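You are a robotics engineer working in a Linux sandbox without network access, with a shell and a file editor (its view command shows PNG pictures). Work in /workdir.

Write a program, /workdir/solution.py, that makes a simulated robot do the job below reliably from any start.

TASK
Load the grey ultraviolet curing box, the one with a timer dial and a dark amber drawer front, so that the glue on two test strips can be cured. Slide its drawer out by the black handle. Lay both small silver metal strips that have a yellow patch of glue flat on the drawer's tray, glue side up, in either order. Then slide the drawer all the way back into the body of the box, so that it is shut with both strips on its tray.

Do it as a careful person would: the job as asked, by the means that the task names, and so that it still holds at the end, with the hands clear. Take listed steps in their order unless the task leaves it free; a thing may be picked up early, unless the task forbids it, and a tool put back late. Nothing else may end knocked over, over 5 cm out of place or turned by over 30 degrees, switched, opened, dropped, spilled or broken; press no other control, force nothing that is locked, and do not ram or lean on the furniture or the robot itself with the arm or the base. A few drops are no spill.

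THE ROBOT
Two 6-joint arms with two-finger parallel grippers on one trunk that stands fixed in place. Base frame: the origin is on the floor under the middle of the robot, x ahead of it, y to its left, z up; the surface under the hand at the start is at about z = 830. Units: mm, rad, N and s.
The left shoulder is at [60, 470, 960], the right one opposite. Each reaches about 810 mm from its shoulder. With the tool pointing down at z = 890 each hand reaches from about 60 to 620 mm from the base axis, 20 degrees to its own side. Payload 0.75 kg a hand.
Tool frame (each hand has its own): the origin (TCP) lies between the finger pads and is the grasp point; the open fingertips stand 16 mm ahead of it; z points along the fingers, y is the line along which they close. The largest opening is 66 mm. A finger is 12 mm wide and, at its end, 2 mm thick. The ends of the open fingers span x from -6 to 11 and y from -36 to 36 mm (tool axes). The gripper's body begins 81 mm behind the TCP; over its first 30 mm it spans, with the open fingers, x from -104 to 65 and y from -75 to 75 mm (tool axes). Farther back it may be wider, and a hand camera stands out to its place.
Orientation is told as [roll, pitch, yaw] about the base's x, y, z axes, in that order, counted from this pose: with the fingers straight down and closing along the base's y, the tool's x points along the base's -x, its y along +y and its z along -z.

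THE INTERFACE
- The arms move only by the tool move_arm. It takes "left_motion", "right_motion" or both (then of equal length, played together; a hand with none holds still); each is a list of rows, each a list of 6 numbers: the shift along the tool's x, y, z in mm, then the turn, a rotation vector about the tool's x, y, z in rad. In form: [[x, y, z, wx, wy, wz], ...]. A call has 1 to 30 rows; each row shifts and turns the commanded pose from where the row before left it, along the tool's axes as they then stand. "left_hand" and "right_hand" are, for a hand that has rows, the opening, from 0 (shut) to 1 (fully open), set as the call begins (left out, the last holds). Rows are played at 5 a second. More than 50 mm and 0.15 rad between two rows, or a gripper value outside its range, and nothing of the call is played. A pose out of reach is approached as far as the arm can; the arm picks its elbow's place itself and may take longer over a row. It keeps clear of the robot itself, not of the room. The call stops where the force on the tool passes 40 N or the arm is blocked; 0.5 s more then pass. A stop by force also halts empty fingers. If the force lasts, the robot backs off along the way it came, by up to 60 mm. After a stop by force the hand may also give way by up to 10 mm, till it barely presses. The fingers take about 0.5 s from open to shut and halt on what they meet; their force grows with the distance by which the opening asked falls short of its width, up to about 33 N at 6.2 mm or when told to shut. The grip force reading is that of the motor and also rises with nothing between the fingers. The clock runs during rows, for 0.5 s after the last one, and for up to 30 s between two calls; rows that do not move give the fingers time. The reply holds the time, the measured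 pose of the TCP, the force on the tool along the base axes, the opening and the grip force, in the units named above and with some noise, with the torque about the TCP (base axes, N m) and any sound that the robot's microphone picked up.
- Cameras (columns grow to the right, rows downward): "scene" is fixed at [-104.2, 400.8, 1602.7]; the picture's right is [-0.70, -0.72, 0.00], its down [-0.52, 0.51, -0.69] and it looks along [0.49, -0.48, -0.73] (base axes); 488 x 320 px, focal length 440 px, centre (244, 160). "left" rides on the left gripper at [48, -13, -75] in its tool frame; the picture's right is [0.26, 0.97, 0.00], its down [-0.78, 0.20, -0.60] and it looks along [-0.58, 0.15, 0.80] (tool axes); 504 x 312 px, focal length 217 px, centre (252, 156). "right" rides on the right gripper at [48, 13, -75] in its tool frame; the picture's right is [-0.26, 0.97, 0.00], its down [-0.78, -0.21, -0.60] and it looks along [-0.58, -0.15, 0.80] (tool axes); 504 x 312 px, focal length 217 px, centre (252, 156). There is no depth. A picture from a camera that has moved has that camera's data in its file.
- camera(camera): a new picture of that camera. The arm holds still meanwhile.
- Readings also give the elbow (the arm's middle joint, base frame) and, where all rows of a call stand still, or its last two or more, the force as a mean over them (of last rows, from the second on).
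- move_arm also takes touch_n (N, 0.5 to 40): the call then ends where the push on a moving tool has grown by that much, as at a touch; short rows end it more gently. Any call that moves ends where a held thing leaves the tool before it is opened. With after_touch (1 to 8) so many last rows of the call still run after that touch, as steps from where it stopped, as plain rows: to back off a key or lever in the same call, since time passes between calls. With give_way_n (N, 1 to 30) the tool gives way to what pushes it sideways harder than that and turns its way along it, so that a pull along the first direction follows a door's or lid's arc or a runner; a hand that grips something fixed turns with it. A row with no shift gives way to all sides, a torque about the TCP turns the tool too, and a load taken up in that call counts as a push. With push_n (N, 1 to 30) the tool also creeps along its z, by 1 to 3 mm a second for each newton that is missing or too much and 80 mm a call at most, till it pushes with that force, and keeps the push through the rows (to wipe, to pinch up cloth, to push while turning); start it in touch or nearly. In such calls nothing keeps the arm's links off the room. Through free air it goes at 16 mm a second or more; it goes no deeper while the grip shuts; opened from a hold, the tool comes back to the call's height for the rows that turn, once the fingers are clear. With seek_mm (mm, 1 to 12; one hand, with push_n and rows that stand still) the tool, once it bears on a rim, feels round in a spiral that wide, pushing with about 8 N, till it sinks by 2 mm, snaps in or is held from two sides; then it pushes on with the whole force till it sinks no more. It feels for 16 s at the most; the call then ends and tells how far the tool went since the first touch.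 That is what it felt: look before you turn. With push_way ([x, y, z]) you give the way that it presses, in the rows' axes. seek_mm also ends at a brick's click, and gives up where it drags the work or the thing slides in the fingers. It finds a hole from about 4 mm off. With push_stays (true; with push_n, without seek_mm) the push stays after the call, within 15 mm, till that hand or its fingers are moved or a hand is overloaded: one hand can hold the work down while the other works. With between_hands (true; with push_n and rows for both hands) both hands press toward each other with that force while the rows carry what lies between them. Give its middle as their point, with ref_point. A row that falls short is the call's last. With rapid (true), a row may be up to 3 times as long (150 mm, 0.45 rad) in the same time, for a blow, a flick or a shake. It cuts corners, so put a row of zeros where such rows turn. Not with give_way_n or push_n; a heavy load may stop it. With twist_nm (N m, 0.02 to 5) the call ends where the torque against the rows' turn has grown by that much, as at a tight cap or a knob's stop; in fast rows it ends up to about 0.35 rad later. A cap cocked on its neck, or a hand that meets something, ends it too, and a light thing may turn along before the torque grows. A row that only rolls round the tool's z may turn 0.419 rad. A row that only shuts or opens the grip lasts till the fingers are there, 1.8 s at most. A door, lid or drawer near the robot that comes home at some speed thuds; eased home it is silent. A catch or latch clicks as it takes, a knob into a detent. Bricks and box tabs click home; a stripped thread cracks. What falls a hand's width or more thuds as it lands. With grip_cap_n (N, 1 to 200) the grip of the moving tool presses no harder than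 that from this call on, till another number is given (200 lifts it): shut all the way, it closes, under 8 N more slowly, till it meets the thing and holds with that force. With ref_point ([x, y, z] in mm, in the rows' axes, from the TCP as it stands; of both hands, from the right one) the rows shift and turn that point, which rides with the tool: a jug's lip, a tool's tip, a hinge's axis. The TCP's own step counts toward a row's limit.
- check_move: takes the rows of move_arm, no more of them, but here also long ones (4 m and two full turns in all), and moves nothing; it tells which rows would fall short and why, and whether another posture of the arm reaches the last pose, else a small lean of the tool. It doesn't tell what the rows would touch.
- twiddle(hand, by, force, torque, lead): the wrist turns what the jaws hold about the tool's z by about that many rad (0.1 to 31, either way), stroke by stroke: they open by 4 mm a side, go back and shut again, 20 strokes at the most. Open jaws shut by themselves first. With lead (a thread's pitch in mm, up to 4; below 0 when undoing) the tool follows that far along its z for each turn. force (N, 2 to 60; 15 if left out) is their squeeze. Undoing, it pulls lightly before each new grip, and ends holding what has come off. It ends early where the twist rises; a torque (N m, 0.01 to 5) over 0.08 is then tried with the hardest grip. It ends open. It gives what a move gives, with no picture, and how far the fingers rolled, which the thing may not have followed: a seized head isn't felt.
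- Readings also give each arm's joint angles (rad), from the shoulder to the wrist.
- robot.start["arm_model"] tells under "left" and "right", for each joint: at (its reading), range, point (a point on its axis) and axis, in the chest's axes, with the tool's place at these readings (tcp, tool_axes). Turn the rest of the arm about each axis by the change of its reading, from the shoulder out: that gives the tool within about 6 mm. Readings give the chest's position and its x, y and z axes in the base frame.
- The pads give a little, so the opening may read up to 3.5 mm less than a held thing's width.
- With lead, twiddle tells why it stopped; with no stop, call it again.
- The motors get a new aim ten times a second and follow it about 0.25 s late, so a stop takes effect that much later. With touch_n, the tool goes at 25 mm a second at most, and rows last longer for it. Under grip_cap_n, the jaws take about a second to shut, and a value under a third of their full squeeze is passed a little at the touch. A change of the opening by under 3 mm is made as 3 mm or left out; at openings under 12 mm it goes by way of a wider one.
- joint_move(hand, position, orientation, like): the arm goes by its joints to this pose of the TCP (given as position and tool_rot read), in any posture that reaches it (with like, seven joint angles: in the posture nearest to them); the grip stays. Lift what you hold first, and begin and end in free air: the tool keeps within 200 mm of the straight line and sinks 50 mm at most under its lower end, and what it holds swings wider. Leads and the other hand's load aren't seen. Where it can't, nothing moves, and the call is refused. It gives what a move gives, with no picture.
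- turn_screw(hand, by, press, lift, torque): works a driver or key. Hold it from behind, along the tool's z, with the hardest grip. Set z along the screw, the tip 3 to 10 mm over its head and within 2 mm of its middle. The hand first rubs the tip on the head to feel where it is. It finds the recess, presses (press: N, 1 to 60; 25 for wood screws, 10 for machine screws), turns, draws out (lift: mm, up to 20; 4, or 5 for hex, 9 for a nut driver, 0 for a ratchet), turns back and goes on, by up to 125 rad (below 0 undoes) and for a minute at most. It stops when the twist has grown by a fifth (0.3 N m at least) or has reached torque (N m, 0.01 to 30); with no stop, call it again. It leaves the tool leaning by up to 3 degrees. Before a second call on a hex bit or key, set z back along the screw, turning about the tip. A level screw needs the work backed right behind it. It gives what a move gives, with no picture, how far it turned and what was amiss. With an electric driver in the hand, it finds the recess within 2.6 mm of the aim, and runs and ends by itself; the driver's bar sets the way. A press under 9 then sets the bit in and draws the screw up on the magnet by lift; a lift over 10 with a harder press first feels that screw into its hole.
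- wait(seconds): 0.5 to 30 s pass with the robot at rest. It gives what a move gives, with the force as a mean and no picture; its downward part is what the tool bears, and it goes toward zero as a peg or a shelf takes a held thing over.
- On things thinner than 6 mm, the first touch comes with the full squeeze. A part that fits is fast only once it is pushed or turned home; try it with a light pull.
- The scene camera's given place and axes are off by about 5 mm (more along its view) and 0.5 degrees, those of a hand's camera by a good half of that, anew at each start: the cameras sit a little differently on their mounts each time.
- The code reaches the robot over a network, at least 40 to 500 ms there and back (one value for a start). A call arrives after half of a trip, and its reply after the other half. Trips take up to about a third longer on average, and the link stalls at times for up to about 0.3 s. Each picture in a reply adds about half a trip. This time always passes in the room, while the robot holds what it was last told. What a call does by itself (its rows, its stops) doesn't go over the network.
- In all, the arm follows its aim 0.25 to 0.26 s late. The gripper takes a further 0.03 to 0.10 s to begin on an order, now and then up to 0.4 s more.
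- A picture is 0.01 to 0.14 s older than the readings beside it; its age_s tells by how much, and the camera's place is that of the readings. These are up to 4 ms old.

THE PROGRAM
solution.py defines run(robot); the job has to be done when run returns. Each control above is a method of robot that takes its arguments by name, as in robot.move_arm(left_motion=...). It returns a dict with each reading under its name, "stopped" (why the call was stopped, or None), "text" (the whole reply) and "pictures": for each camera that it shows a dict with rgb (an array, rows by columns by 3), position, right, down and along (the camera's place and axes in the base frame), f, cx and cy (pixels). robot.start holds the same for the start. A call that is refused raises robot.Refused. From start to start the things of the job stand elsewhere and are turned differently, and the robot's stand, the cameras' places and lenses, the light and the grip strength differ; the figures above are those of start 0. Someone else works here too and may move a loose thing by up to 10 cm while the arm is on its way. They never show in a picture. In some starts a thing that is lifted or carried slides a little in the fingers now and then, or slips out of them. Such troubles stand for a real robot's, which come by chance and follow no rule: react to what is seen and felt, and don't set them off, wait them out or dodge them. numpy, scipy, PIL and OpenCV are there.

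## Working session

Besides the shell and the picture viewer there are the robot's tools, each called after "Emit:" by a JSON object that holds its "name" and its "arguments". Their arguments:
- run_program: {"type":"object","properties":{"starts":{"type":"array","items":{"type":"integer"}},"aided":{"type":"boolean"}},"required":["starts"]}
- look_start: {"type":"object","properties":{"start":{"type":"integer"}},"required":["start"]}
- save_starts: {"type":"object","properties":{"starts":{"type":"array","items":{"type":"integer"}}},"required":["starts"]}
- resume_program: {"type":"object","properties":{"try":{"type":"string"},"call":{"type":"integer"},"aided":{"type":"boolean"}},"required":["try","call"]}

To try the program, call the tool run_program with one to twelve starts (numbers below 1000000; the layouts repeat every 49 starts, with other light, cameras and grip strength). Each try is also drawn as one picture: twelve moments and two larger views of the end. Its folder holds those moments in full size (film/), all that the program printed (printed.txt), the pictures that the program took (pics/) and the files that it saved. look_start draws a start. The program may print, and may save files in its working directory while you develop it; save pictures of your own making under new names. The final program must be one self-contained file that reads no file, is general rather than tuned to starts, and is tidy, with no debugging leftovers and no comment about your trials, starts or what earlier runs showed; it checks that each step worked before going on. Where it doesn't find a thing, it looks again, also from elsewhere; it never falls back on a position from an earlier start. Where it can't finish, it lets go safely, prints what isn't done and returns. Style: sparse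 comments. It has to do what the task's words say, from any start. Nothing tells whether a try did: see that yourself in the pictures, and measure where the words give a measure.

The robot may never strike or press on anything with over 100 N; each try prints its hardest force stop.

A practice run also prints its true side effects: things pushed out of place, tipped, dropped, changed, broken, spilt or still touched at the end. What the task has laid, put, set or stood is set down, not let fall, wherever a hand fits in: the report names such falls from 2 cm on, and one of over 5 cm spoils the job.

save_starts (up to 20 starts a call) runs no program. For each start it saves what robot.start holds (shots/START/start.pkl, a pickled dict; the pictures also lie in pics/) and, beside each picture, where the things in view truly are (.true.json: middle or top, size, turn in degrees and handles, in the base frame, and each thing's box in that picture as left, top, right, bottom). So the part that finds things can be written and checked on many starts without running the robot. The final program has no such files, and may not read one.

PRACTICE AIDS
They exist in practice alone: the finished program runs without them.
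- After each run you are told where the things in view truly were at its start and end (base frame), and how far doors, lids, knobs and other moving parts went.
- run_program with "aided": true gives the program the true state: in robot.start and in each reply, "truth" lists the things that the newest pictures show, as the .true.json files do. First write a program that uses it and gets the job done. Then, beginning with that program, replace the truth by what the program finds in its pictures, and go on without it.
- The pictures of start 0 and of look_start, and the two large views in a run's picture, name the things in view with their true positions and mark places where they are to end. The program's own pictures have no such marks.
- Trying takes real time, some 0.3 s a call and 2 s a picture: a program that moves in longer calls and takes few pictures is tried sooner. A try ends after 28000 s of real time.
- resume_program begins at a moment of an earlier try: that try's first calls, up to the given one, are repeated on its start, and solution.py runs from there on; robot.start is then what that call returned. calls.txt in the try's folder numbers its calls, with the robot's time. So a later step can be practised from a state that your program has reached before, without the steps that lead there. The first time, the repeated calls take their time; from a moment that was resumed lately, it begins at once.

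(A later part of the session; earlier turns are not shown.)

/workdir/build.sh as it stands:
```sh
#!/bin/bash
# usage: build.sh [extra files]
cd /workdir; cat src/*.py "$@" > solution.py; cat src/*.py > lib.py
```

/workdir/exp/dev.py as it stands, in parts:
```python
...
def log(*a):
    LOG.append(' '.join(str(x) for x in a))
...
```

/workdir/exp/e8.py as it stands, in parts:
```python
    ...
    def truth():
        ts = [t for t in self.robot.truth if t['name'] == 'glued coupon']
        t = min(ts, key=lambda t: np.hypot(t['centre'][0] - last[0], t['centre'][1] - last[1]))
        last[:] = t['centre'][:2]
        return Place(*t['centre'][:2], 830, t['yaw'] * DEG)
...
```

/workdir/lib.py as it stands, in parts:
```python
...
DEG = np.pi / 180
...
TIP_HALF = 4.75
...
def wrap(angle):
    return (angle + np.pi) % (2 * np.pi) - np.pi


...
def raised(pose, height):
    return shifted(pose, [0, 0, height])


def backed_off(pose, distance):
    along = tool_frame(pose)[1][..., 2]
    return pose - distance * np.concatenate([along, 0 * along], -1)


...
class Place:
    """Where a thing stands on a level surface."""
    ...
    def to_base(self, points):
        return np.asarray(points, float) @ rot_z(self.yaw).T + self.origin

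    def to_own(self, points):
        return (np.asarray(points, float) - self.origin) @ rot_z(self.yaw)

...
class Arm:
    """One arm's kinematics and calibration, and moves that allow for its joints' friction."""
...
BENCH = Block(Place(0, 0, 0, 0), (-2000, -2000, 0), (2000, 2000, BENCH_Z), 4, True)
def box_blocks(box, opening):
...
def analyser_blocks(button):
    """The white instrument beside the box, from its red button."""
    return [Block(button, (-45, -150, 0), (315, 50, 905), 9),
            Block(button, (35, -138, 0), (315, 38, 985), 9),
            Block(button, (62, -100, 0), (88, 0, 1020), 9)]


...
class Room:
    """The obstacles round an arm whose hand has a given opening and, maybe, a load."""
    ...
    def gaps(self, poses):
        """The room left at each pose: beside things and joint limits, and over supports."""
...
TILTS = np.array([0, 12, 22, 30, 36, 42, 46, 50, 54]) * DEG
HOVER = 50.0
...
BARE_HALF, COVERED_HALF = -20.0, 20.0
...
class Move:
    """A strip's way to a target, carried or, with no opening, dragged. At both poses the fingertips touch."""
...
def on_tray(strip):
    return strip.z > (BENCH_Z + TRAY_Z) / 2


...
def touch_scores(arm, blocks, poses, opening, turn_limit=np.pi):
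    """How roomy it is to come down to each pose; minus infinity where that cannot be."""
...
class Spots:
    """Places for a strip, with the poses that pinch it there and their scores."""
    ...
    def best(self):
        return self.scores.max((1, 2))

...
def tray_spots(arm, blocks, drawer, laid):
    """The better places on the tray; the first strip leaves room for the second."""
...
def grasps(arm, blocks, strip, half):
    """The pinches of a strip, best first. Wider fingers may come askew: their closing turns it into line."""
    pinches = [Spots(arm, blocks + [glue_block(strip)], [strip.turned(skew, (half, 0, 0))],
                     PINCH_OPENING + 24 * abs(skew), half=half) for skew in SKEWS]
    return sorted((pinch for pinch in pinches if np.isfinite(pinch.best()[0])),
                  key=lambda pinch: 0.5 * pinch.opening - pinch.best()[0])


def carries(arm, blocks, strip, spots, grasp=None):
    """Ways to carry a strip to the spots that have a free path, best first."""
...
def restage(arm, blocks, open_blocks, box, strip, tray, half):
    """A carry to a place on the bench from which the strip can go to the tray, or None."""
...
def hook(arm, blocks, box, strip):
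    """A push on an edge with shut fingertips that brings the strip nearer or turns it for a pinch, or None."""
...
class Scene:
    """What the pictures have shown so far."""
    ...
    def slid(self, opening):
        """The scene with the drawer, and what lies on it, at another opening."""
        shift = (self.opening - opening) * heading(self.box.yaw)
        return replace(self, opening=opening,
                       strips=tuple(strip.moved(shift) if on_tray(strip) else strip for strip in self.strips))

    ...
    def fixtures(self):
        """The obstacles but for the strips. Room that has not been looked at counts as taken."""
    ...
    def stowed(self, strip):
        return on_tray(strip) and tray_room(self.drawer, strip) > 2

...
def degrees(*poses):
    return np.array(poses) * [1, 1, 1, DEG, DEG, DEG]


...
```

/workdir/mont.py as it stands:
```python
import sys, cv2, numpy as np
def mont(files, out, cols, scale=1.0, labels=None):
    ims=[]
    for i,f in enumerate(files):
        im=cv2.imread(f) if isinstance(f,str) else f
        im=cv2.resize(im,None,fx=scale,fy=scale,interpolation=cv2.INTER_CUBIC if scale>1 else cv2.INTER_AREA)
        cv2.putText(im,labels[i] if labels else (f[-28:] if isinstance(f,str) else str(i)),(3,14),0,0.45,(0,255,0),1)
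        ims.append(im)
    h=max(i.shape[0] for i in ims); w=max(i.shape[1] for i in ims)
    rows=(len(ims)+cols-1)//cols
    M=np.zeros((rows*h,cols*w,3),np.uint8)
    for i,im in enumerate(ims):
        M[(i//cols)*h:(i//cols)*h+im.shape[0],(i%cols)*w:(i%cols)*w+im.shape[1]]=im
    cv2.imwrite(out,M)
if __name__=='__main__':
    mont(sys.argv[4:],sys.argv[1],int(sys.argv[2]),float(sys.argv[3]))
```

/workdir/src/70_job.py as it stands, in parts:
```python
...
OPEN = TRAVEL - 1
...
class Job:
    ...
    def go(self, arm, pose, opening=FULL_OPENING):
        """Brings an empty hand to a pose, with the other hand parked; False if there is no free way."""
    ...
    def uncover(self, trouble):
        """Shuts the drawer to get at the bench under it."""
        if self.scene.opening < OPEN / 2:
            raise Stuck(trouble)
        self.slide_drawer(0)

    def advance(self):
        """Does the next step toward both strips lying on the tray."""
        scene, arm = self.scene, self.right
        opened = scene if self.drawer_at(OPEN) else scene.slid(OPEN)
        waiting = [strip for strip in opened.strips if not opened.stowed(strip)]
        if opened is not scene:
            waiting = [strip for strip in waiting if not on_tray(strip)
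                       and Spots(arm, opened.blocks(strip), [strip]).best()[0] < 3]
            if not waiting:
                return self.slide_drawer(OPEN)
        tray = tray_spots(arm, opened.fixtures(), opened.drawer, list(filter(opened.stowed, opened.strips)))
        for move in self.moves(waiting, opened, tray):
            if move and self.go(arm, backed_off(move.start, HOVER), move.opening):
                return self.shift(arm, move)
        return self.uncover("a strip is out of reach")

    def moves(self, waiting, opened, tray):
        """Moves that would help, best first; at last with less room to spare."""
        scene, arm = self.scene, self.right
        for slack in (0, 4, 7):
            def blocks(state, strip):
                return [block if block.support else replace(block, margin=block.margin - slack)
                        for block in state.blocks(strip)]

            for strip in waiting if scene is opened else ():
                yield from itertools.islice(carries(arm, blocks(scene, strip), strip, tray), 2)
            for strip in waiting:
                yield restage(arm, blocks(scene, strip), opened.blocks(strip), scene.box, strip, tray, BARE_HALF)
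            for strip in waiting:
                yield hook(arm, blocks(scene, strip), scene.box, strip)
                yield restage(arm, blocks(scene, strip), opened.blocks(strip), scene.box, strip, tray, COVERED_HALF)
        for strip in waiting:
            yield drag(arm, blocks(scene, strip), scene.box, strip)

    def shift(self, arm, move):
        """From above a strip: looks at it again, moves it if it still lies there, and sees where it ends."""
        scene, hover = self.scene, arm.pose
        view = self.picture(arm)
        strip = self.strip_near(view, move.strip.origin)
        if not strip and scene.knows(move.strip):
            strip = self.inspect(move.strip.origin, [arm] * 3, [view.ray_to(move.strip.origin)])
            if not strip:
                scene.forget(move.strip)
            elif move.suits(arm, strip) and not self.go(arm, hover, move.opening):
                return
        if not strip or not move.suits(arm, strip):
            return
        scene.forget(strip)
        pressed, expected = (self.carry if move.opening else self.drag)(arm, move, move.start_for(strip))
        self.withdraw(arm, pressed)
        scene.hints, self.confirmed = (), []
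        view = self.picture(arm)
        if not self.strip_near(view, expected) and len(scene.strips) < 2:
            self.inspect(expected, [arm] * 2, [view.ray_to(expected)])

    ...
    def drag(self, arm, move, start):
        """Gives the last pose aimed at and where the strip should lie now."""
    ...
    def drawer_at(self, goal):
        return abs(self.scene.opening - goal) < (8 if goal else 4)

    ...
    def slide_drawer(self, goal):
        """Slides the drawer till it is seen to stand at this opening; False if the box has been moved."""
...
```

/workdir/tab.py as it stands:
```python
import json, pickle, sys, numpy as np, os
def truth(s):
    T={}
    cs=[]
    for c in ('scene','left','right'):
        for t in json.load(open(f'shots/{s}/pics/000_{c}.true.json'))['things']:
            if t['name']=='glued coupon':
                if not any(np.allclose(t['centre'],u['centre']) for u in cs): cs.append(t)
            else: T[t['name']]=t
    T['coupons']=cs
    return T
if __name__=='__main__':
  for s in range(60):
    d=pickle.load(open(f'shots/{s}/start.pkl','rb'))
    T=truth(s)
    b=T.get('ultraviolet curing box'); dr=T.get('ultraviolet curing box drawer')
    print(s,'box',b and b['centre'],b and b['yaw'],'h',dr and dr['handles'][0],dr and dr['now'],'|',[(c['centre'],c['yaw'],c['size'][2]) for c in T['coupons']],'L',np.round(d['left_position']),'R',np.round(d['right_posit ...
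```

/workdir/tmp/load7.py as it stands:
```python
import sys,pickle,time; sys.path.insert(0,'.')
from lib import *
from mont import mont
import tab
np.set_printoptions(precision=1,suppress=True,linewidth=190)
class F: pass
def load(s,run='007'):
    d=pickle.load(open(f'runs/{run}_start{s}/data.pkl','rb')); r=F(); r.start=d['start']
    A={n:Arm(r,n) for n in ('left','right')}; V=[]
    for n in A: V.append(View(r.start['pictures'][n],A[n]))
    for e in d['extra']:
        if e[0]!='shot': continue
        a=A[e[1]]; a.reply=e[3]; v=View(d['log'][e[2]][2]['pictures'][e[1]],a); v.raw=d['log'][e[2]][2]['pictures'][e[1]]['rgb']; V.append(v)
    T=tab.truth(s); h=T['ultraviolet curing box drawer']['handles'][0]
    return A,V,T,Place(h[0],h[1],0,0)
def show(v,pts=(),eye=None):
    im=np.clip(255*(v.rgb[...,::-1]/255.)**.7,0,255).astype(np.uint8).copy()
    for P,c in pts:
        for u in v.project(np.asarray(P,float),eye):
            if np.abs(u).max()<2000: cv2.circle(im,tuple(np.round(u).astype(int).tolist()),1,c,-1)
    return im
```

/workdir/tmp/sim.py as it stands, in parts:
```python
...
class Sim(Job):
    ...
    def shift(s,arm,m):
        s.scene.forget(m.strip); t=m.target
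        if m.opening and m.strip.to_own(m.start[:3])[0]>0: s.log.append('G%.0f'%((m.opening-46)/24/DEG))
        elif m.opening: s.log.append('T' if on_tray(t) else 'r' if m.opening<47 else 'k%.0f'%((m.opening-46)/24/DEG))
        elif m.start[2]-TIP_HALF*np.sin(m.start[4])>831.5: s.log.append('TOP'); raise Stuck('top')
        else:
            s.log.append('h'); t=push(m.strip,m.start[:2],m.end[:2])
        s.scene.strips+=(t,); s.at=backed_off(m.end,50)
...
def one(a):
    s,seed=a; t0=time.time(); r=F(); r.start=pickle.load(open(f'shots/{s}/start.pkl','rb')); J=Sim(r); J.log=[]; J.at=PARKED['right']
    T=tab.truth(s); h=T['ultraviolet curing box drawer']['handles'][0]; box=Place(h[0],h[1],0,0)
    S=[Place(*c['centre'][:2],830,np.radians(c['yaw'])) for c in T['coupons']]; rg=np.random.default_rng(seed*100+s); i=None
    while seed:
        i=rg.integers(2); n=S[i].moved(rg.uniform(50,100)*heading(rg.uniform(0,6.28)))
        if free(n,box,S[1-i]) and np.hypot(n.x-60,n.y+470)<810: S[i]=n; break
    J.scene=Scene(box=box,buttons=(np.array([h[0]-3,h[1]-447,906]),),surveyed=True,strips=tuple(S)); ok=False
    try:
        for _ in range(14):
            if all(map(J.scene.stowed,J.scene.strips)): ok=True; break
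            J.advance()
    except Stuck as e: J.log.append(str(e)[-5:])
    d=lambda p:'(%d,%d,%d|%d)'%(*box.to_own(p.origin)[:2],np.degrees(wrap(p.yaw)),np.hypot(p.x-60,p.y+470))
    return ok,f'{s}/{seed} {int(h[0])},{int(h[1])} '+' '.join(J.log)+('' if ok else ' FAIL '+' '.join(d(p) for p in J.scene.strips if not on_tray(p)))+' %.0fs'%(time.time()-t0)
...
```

View /workdir/tmp/m.png

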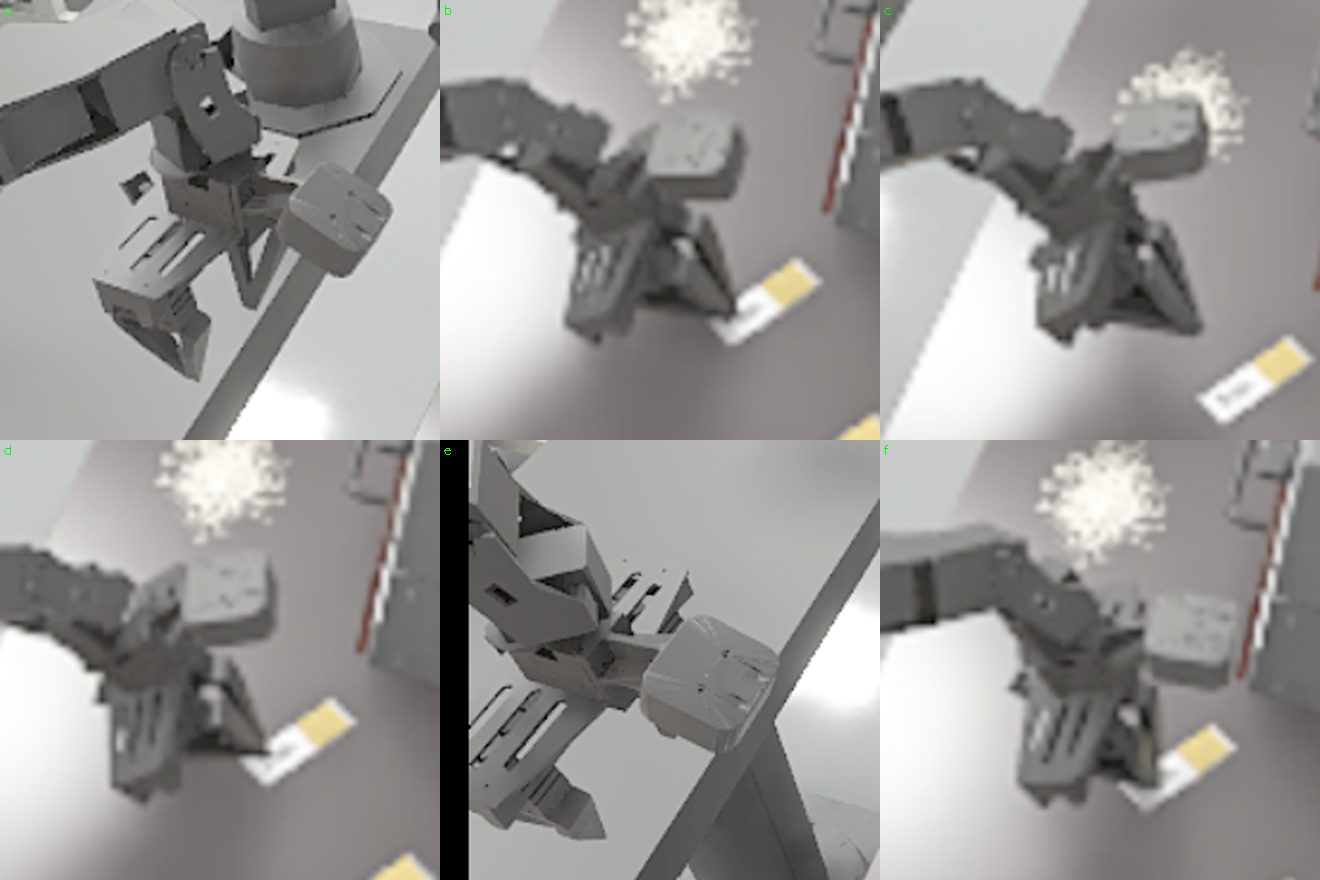

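```bash
cd /workdir && cat > tmp/c3.py <<'EOF'
from load7 import *
def one(s,rel,yaw):
    r=F(); r.start=pickle.load(open(f'shots/{s}/start.pkl','rb')); R=Arm(r,'right')
    T=tab.truth(s); h=T['ultraviolet curing box drawer']['handles'][0]; box=Place(h[0],h[1],0,0); an=Place(h[0]+5,h[1]-450,0,0)
    st=Place(h[0]+rel[0],h[1]+rel[1],830,yaw*DEG); print(s,rel,yaw)
    for nm,c,op in (('bare',(-23,0,0),56),('mid',(0,0,0),56),('glue',(17,0,0),56),('glue46',(17,0,0),46),('hook+',(-24,21,0),0),('hook-',(-24,-21,0),0),('ghook+',(24,21,0),0),('ghook-',(24,-21,0),0),('end',(-50,0,0),0)):
        out=[]
        for slack in (0,4,7):
            b0=[BENCH]+[b if b.support else replace(b,margin=b.margin-slack) for b in box_blocks(box,0)+analyser_blocks(an)]
            az=np.arange(-90,91,2); P=np.array([[np.r_[st.to_base(c)+[0,0,TIP_HALF*np.sin(t)],a*DEG,t,0] for t in TILTS] for a in az])
            sc=touch_scores(R,b0,P,op); ok=az[np.isfinite(sc.max(1))]
            out.append((ok.min(),ok.max(),round(sc.max()),np.degrees(TILTS[np.isfinite(sc.max(0))]).round().astype(int)[[0,-1]].tolist()) if len(ok) else None)
        print('   ',nm,out)
np.set_printoptions(legacy='1.25')
one(6,(102,-320),-155); one(6,(139,-283),-155)
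EOF
OMP_NUM_THREADS=1 python tmp/c3.py
```

```text
6 (102, -320) -155
    bare [(-6, 0, 2, [46, 54]), (-6, 4, 3, [42, 54]), (-6, 6, 4, [42, 54])]
    mid [(-16, -6, 3, [42, 54]), (-16, -4, 5, [42, 54]), (-16, 0, 6, [36, 54])]
    glue [(-22, -10, 3, [36, 54]), (-22, -8, 5, [36, 54]), (-22, -6, 7, [36, 54])]
    glue46 [(-22, -10, 5, [36, 54]), (-22, -8, 7, [36, 54]), (-22, -6, 7, [36, 54])]
    hook+ [None, (-8, -8, -4, [54, 54]), (-8, -6, -3, [54, 54])]
    hook- [(-2, 14, 4, [42, 54]), (-2, 18, 6, [42, 54]), (-2, 20, 6, [42, 54])]
    ghook+ [(-26, -24, -2, [46, 54]), (-26, -22, 1, [42, 54]), (-26, -20, 2, [42, 54])]
    ghook- [(-22, 2, 11, [30, 54]), (-22, 4, 13, [30, 54]), (-22, 8, 14, [30, 54])]
    end [None, None, (8, 8, -3, [54, 54])]
6 (139, -283) -155
    bare [None, None, None]
    mid [(10, 12, -3, [54, 54]), (10, 16, -2, [50, 54]), (10, 18, 0, [50, 54])]
    glue [(0, 12, 2, [46, 54]), (0, 18, 3, [42, 54]), (0, 20, 4, [42, 54])]
    glue46 [(0, 12, 2, [46, 54]), (0, 18, 3, [42, 54]), (0, 20, 4, [42, 54])]
    hook+ [None, None, None]
    hook- [None, None, None]
    ghook+ [(-6, 0, 0, [46, 54]), (-6, 2, 1, [46, 54]), (-6, 4, 3, [46, 54])]
    ghook- [(0, 28, 6, [42, 54]), (0, 30, 7, [42, 54]), (0, 32, 8, [42, 54])]
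    end [None, None, None]
```

```bash
cd /workdir && python - <<'EOF'
def sub(path, a, b):
    s = open(path).read()
    assert s.count(a) == 1, (path, s.count(a), a)
    open(path, 'w').write(s.replace(a, b))
p='/workdir/src/70_job.py'
s=open(p).read()
a=s.index('    def advance(self):'); b=s.index('    def shift(self')
s=s[:a]+'''    def advance(self):
        """Does the next step toward both strips lying on the tray.

        A strip that could not be pinched with the drawer out is first brought into the open.
        """
        scene, arm = self.scene, self.right
        opened = scene if self.drawer_at(OPEN) else scene.slid(OPEN)
        waiting = [strip for strip in opened.strips if not opened.stowed(strip)]
        ready = [strip for strip in waiting if opened is not scene
                 and (on_tray(strip) or Spots(arm, opened.blocks(strip), [strip]).best()[0] >= 3)]
        waiting = [strip for strip in waiting if strip not in ready]
        for move in self.moves(waiting, opened, last_resort=not ready) if waiting else ():
            if move and self.go(arm, backed_off(move.start, HOVER), move.opening):
                return self.shift(arm, move)
        return self.slide_drawer(OPEN) if ready else self.uncover("a strip is out of reach")

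    def moves(self, strips, opened, last_resort):
        """Moves that would help, the surest first; then with less room to spare."""
        scene, arm = self.scene, self.right
        tray = tray_spots(arm, opened.fixtures(), opened.drawer, list(filter(opened.stowed, opened.strips)))
        for slack in (0, 4, 7):
            around = [(strip, [block if block.support else replace(block, margin=block.margin - slack)
                               for block in scene.blocks(strip)]) for strip in strips]
            for strip, blocks in around if scene is opened else ():
                yield from itertools.islice(carries(arm, blocks, strip, tray), 2)
            for strip, blocks in around:
                yield restage(arm, blocks, opened.blocks(strip), scene.box, strip, tray, BARE_HALF)
            for strip, blocks in around:
                yield hook(arm, blocks, scene.box, strip)
                yield restage(arm, blocks, opened.blocks(strip), scene.box, strip, tray, COVERED_HALF)
        for strip, blocks in around if last_resort else ():
            yield drag(arm, blocks, scene.box, strip)

'''+s[b:]
open(p,'w').write(s)
s=open('tmp/sim.py').read().replace("s.log.append('TOP'); raise","s.log.append('TOP'); s.scene.strips+=(m.strip,); raise"); open('tmp/sim.py','w').write(s)
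EOF
./build.sh exp/dev.py; OMP_NUM_THREADS=1 python tmp/sim.py 0,1,2,3 6 4 36 3 26 48
```

```text
6/0 560,200 O T TOP top FAIL (102,-320,-155|696) 8s
4/0 560,200 h k48 O T r T 5s
36/0 510,200 O T T 1s
3/0 460,100 h h O T T 8s
26/0 510,200 O T T 2s
48/0 410,150 k48 O T T 5s
6/1 560,200 O T S reach FAIL (139,-283,-155|746) 9s
4/1 560,200 k32 O T r T 4s
36/1 510,200 O T TOP top FAIL (-35,-382,-158|503) 38s
3/1 460,100 h h h k48 O T T 13s
26/1 510,200 r O T T 3s
48/1 410,150 k48 k48 O T T 8s
6/2 560,200 O T S reach FAIL (171,-321,-155|756) 2s
4/2 560,200 O r T S reach FAIL (137,-320,53|726) 5s
36/2 510,200 O T T 1s
3/2 460,100 h O T TOP top FAIL (300,-308,90|748) 8s
26/2 510,200 O T TOP top FAIL (204,-238,45|784) 3s
48/2 410,150 O T S reach FAIL (348,-229,-42|800) 6s
6/3 560,200 O T S reach FAIL (140,-267,-155|756) 10s
4/3 560,200 k24 O T r T 4s
36/3 510,200 k48 O T T 3s
3/3 460,100 k32 h O T T 8s
26/3 510,200 O T T 1s
48/3 410,150 k48 O T T 6s
15 of 24
```

```bash
cd /workdir && cat > tmp/c4.py <<'EOF'
from load7 import *
import lib
def one(s,rel,yaw):
    r=F(); r.start=pickle.load(open(f'shots/{s}/start.pkl','rb')); R=Arm(r,'right')
    T=tab.truth(s); h=T['ultraviolet curing box drawer']['handles'][0]; box=Place(h[0],h[1],0,0)
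    sc=Scene(box=box,buttons=(np.array([h[0]-3,h[1]-447,906]),),surveyed=True); op=sc.slid(199)
    st=Place(h[0]+rel[0],h[1]+rel[1],830,yaw*DEG); print(s,rel,yaw)
    tray=tray_spots(R,op.fixtures(),op.drawer,[])
    fw=Move.find_way; L=[]
    def f(m,*a):
        o=fw(m,*a); L.append((bool(o),np.degrees(m.start[3:5]).round(),box.to_own(m.end[:3])[:2].round(),np.degrees(m.end[3]).round(),Room(R,a[1],25).gaps(raised(m.start,17)[None]))); return o
    Move.find_way=f
    for slack in (0,7):
        b0=[b if b.support else replace(b,margin=b.margin-slack) for b in sc.blocks()]
        for half in (-20,20):
            L.clear(); g=grasps(R,b0,st,half); m=restage(R,b0,op.blocks(),box,st,tray,half)
            print('  ',slack,half,[(round(np.degrees(wrap(p.places[0].yaw-st.yaw))),round(p.best()[0])) for p in g],bool(m),len(L),L[:1])
    Move.find_way=fw
np.set_printoptions(legacy='1.25')
one(6,(102,-320),-155); one(6,(139,-283),-155); one(6,(140,-267),-155)
EOF
OMP_NUM_THREADS=1 python tmp/c4.py
```

```text
6 (102, -320) -155
   0 -20 [] False 0 []
   0 20 [] False 0 []
   7 -20 [(-24, 0)] False 0 []
   7 20 [(-40, 2)] False 0 []
6 (139, -283) -155
   0 -20 [] False 0 []
   0 20 [(-16, -3), (-24, -3)] False 0 []
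   7 -20 [] False 0 []
   7 20 [(-16, 1), (-24, -3)] False 0 []
6 (140, -267) -155
   0 -20 [] False 0 []
   0 20 [(-8, -2), (-16, -2)] False 0 []
   7 -20 [] False 0 []
   7 20 [(0, -1), (-8, 1), (-16, -2)] False 0 []
```

```bash
cd /workdir && wc -l src/*.py && cat src/00_head.py src/10_arm.py
```

```text
  121 src/00_head.py
  206 src/10_arm.py
  197 src/20_view.py
  148 src/30_box.py
   78 src/40_strip.py
  153 src/50_room.py
  209 src/60_plan.py
   89 src/65_scene.py
  374 src/70_job.py
 1575 total
"""Loads the ultraviolet curing box: drawer out, both glued strips onto its tray, drawer in.

The hands' readings are off by several degrees, so each arm is first calibrated against the
box's front panel. A pose is (x, y, z, azimuth, tilt, spin) of the point between the fingertips.
Units are mm and rad.
"""
import itertools
from dataclasses import astuple, dataclass, replace

import cv2
import numpy as np
from scipy.ndimage import map_coordinates
from scipy.optimize import least_squares
from scipy.spatial.transform import Rotation

DEG = np.pi / 180
BENCH_Z = 830.0
TIP = np.array([3.5, 0.0, 16.0])
TIP_HALF = 4.75
FULL_OPENING = 66.0

# The curing box, from the middle of the shut drawer's handle; x points into the box.
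HANDLE_Z = 890.0
TRAY_Z = 862.0
TRAVEL = 200.0


class Stuck(Exception):
    """The job cannot go on."""


def wrap(angle):
    return (angle + np.pi) % (2 * np.pi) - np.pi


def turn(angle, i, j):
    angle = np.asarray(angle, float)
    m = np.broadcast_to(np.eye(3), angle.shape + (3, 3)).copy()
    m[..., i, i] = m[..., j, j] = np.cos(angle)
    m[..., j, i] = np.sin(angle)
    m[..., i, j] = -np.sin(angle)
    return m


def rot_z(angle):
    return turn(angle, 0, 1)


def rot_y(angle):
    return turn(angle, 2, 0)


def rot_vec(vector):
    return cv2.Rodrigues(np.asarray(vector, float))[0]


def heading(angle):
    return np.array([np.cos(angle), np.sin(angle), 0.0])


def tool_frame(pose):
    """The TCP and the tool's axes at one pose or many."""
    pose = np.asarray(pose, float)
    axes = rot_z(pose[..., 3]) @ rot_y(np.pi - pose[..., 4]) @ rot_z(pose[..., 5])
    return pose[..., :3] - axes @ TIP, axes


def shifted(pose, offset):
    return pose + np.r_[offset, 0, 0, 0]


def raised(pose, height):
    return shifted(pose, [0, 0, height])


def backed_off(pose, distance):
    along = tool_frame(pose)[1][..., 2]
    return pose - distance * np.concatenate([along, 0 * along], -1)


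def span(a, b):
    """How far the hand moves between poses, with turns counted at its rim."""
    d = np.asarray(b) - np.asarray(a)
    return np.sqrt((d[..., :3] ** 2).sum(-1) + 200 ** 2 * (d[..., 3:] ** 2).sum(-1))


def between(a, b, step):
    count = max(1, int(np.ceil(span(a, b) / step)))
    return a + np.outer(np.arange(1, count + 1) / count, b - a)


@dataclass
class Place:
    """Where a thing stands on a level surface."""
    x: float
    y: float
    z: float
    yaw: float

    @property
    def origin(self):
        return np.array([self.x, self.y, self.z])

    def to_base(self, points):
        return np.asarray(points, float) @ rot_z(self.yaw).T + self.origin

    def to_own(self, points):
        return (np.asarray(points, float) - self.origin) @ rot_z(self.yaw)

    def moved(self, shift):
        return Place(*(self.origin + shift), self.yaw)

    def turned(self, angle, pivot):
        """This place turned about a point in its own axes."""
        return Place(*(self.to_base(pivot) - rot_z(self.yaw + angle) @ pivot), self.yaw + angle)

    def distance(self, other):
        return np.linalg.norm(self.origin - other.origin)

    def pose(self, x, y, z, azimuth, tilt, spin=0.0):
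        return np.r_[self.to_base([x, y, z]), self.yaw + azimuth, tilt, spin]


class Arm:
    """One arm's kinematics and calibration, and moves that allow for its joints' friction."""

    JOINTS = [0, 1, 3, 4, 5, 6]
    FRICTION = np.array([[-0.2, 0.17, -0.55, -0.3, -0.4, -0.2], [0.2, 0.8, 0.45, 0.35, 0.3, 0.2]]) * DEG
    SHOULDER_LOAD = 1.14 * DEG / 300
    STRETCHED = 58 * DEG

    def __init__(self, robot, name):
        self.robot, self.name, self.reply = robot, name, robot.start
        model = robot.start["arm_model"][name]
        chest = np.array(robot.start["chest position"])
        points = np.array(model["point"])[self.JOINTS] + chest
        tcp = np.array(model["tcp"]) + chest
        axes = Rotation.from_matrix(np.array(model["tool_axes"]).T).as_matrix()
        self.shoulder = points[1]
        self.lengths = np.linalg.norm(np.diff([points[1], points[2], points[4], tcp], axis=0), axis=1)

        self.command = self.aim = self.inverse(tcp, axes)
        own_axes = self.joint_axes(self.command)[0]
        self.signs = np.sign((own_axes * np.array(model["axis"])[self.JOINTS]).sum(1))
        self.zero = self.command - self.signs * np.array(model["at"])[self.JOINTS]
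        ranges = np.array(model["range"])[self.JOINTS]
        self.limits = np.sort(ranges * self.signs[:, None] + self.zero[:, None], axis=1)

        picture = robot.start["pictures"][name]
        self.camera_at = (np.array(picture["position"]) - tcp) @ axes
        self.camera_axes = axes.T @ np.array([picture[k] for k in ("right", "down", "along")]).T
        self.outline_shift = np.zeros(3)
        self.mount = np.zeros(6)
        self.offsets = np.zeros(6)
        self.doubt = np.full(6, 0.3)
        self.spin = 0.0
        self.outline_shift = self.mount[:3] = fit_mount(View(picture, self))
        self.open_view = View(picture, self)

    def links(self, q):
        """The elbow, the wrist, the TCP and the tool's axes."""
        q = np.moveaxis(np.asarray(q, float), -1, 0)
        upper = rot_z(q[0]) @ rot_y(q[1])
        fore = upper @ rot_y(q[2])
        axes = fore @ rot_z(q[3]) @ rot_y(q[4]) @ rot_z(q[5])
        elbow = self.shoulder + self.lengths[0] * upper[..., 2]
        wrist = elbow + self.lengths[1] * fore[..., 2]
        return elbow, wrist, wrist + self.lengths[2] * axes[..., 2], axes

    def forward(self, q):
        return self.links(q)[2:]

    def inverse(self, tcp, axes):
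        """Joint angles with the elbow up; NaN where the wrist is out of reach."""
        a, b, c = self.lengths
        w = tcp - c * axes[..., 2] - self.shoulder
        cosine = ((w ** 2).sum(-1) - a * a - b * b) / (2 * a * b)
        bend = np.arccos(np.where(np.abs(cosine) <= 1, cosine, np.nan))
        waist = np.arctan2(w[..., 1], w[..., 0])
        lean = (np.arctan2(np.hypot(w[..., 0], w[..., 1]), w[..., 2])
                - np.arctan2(b * np.sin(bend), a + b * np.cos(bend)))
        m = np.swapaxes(rot_z(waist) @ rot_y(lean + bend), -1, -2) @ axes
        return np.stack([waist, lean, bend, np.arctan2(m[..., 1, 2], m[..., 0, 2]),
                         np.arccos(np.clip(m[..., 2, 2], -1, 1)),
                         np.arctan2(m[..., 2, 1], -m[..., 2, 0])], -1)

    def joint_axes(self, q):
        """Each joint's axis and a point on it."""
        elbow, wrist, _, axes = self.links(q)
        side = rot_z(q[0])[:, 1]
        along = (wrist - elbow) / self.lengths[1]
        return (np.array([[0, 0, 1], side, side, along, axes @ rot_z(-q[5])[:, 1], axes[:, 2]]),
                np.array([self.shoulder, self.shoulder, elbow, wrist, wrist, wrist]))

    def solve(self, poses):
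        """The joint readings at which the hand truly has these poses."""
        return self.inverse(*tool_frame(poses)) - self.offsets

    def ease(self, q):
        """How far the joints keep from their limits, from a stretched elbow and from a straight wrist."""
        limits = np.minimum(q - self.limits[:, 0], self.limits[:, 1] - q).min(-1) - 5 * DEG
        elbow, wrist = 0.42 * (q[..., 2] - 17 * DEG), q[..., 4] - 13 * DEG
        return np.nan_to_num(np.minimum(limits, np.minimum(elbow, wrist)), nan=-1)

    def bearing(self, point):
        return np.arctan2(point[1] - self.shoulder[1], point[0] - self.shoulder[0])

    @property
    def joints(self):
        return self.signs * np.array(self.reply[self.name + "_joint angles"])[self.JOINTS] + self.zero

    @property
    def width(self):
        return self.reply[self.name + "_width"]

    @property
    def tip(self):
        tcp, axes = self.forward(self.joints + self.offsets)
        return tcp + axes @ TIP

    @property
    def pose(self):
        axes = self.forward(self.joints + self.offsets)[1] @ rot_z(-self.spin)
        bearing = self.bearing(self.tip)
        azimuth = bearing + wrap(np.arctan2(-axes[0, 1], axes[1, 1]) - bearing)
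        return np.r_[self.tip, azimuth, np.arctan2(-axes[2, 0], -axes[2, 2]), self.spin]

    def dead_band(self, q):
        """How far a command must lead each joint to move it down, and to move it up."""
        low, high = self.FRICTION.copy()
        low[1] -= self.SHOULDER_LOAD * np.hypot(*(self.links(q)[1] - self.shoulder)[:2])
        return low, high

    def play(self, commands, opening=None):
        """Plays joint commands as rows and lets the arm come to rest; False if they were cut short."""
        rows = []
        tcp, axes = self.forward(self.command)
        for q in commands:
            goal, goal_axes = self.forward(q)
            twist = Rotation.from_matrix(axes.T @ goal_axes).as_rotvec()
            parts = int(max(np.linalg.norm(goal - tcp) / 48, np.linalg.norm(twist) / 0.14)) + 1
            for _ in range(parts):
                rows.append((np.r_[(goal - tcp) @ axes, twist] / parts).tolist())
                axes = axes @ rot_vec(twist / parts)
            tcp = goal
        rows += [[0.0] * 6] * 2
        self.command = np.array(commands[-1])
        hand = {} if opening is None else {self.name + "_hand": opening / FULL_OPENING}
        for first in range(0, len(rows), 30):
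            self.reply = self.robot.move_arm(**{self.name + "_motion": rows[first:first + 30]}, **hand)
            if self.reply["stopped"]:
                self.command, self.doubt = self.joints, np.full(6, 20.0)
                return False
        return True

    def follow(self, poses, opening=None, free=True):
        """Moves through poses; False if one is out of reach, the hand is blocked or it loses its load.

        Near full stretch the joints' friction alone can trip the force stop, so there the move is taken up again.
        """
        poses = np.array(poses)
        if np.isnan(self.solve(poses)).any():
            return False
        for _ in range(5):
            if self.attempt(poses, opening, free):
                return True
            if "force" not in self.reply["stopped"] or self.joints[2] > self.STRETCHED:
                break
            poses, free = poses[min(span(poses, self.pose).argmin() + 1, len(poses) - 1):], True
        return False

    def attempt(self, poses, opening, free):
        """A free move also shows where the command stands, which a stop leaves in doubt."""
        previous = start = self.joints if free else self.aim
        lead = self.command - previous
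        commands = []
        for q in self.solve(poses):
            low, high = self.dead_band(q)
            lead = np.clip(lead + 6 * (q - previous), low, high)
            commands.append(q + lead)
            previous = q
        self.aim, self.spin = previous, poses[-1][5]
        if not self.play(commands, opening):
            return False
        if free:
            sliding = (np.abs(previous - start) > 2 * DEG) & ((lead == low) | (lead == high))
            gain = sliding * self.doubt / (self.doubt + 1)
            self.command += gain * (self.joints - previous)
            self.doubt = self.doubt * (1 - gain) + 0.04
        return True

    def settle(self, pose):
        """Corrects what friction left of a move."""
        goal = self.solve(pose)
        low, high = self.dead_band(goal)
        for _ in range(4):
            error = goal - self.joints
            if np.linalg.norm(self.tip - pose[:3]) < 3 and np.abs(error[3:]).max() < 0.02:
                break
            lead = self.command - self.joints
            pushed = np.where(error > 0, np.maximum(lead, high - 0.1 * DEG), np.minimum(lead, low + 0.1 * DEG))
            moving = np.abs(error) > np.array([1, 1, 2, 4, 4, 6]) * 0.0018
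            self.play([np.where(moving, goal + pushed, self.command)])
        self.aim = self.joints

    def touch_down(self, pose):
        """Lowers the fingertips till they bear lightly on what is under them, and gives the pose aimed at last."""
        # A slight inward slant sets the elbow's friction against the shoulder's.
        above, aim = shifted(raised(pose, 17), 0.8 * heading(self.bearing(pose))), raised(pose, 9)
        if not self.follow(between(self.pose, above, 10)):
            return self.pose
        self.settle(above)
        self.follow(between(above, aim, 3), free=False)
        height, least_lag = self.tip[2], self.tip[2] - aim[2]
        while aim[2] > pose[2] - 18:
            aim = raised(aim, -2)
            if not self.follow([aim], free=False):
                return self.pose
            lag = self.tip[2] - aim[2]
            if height - self.tip[2] < 1 and lag > least_lag + 2.5:
                break
            height, least_lag = self.tip[2], min(least_lag, lag)
        return aim

    def grip(self, opening):
        self.play([self.command] * 2, opening)
        return self.width
```

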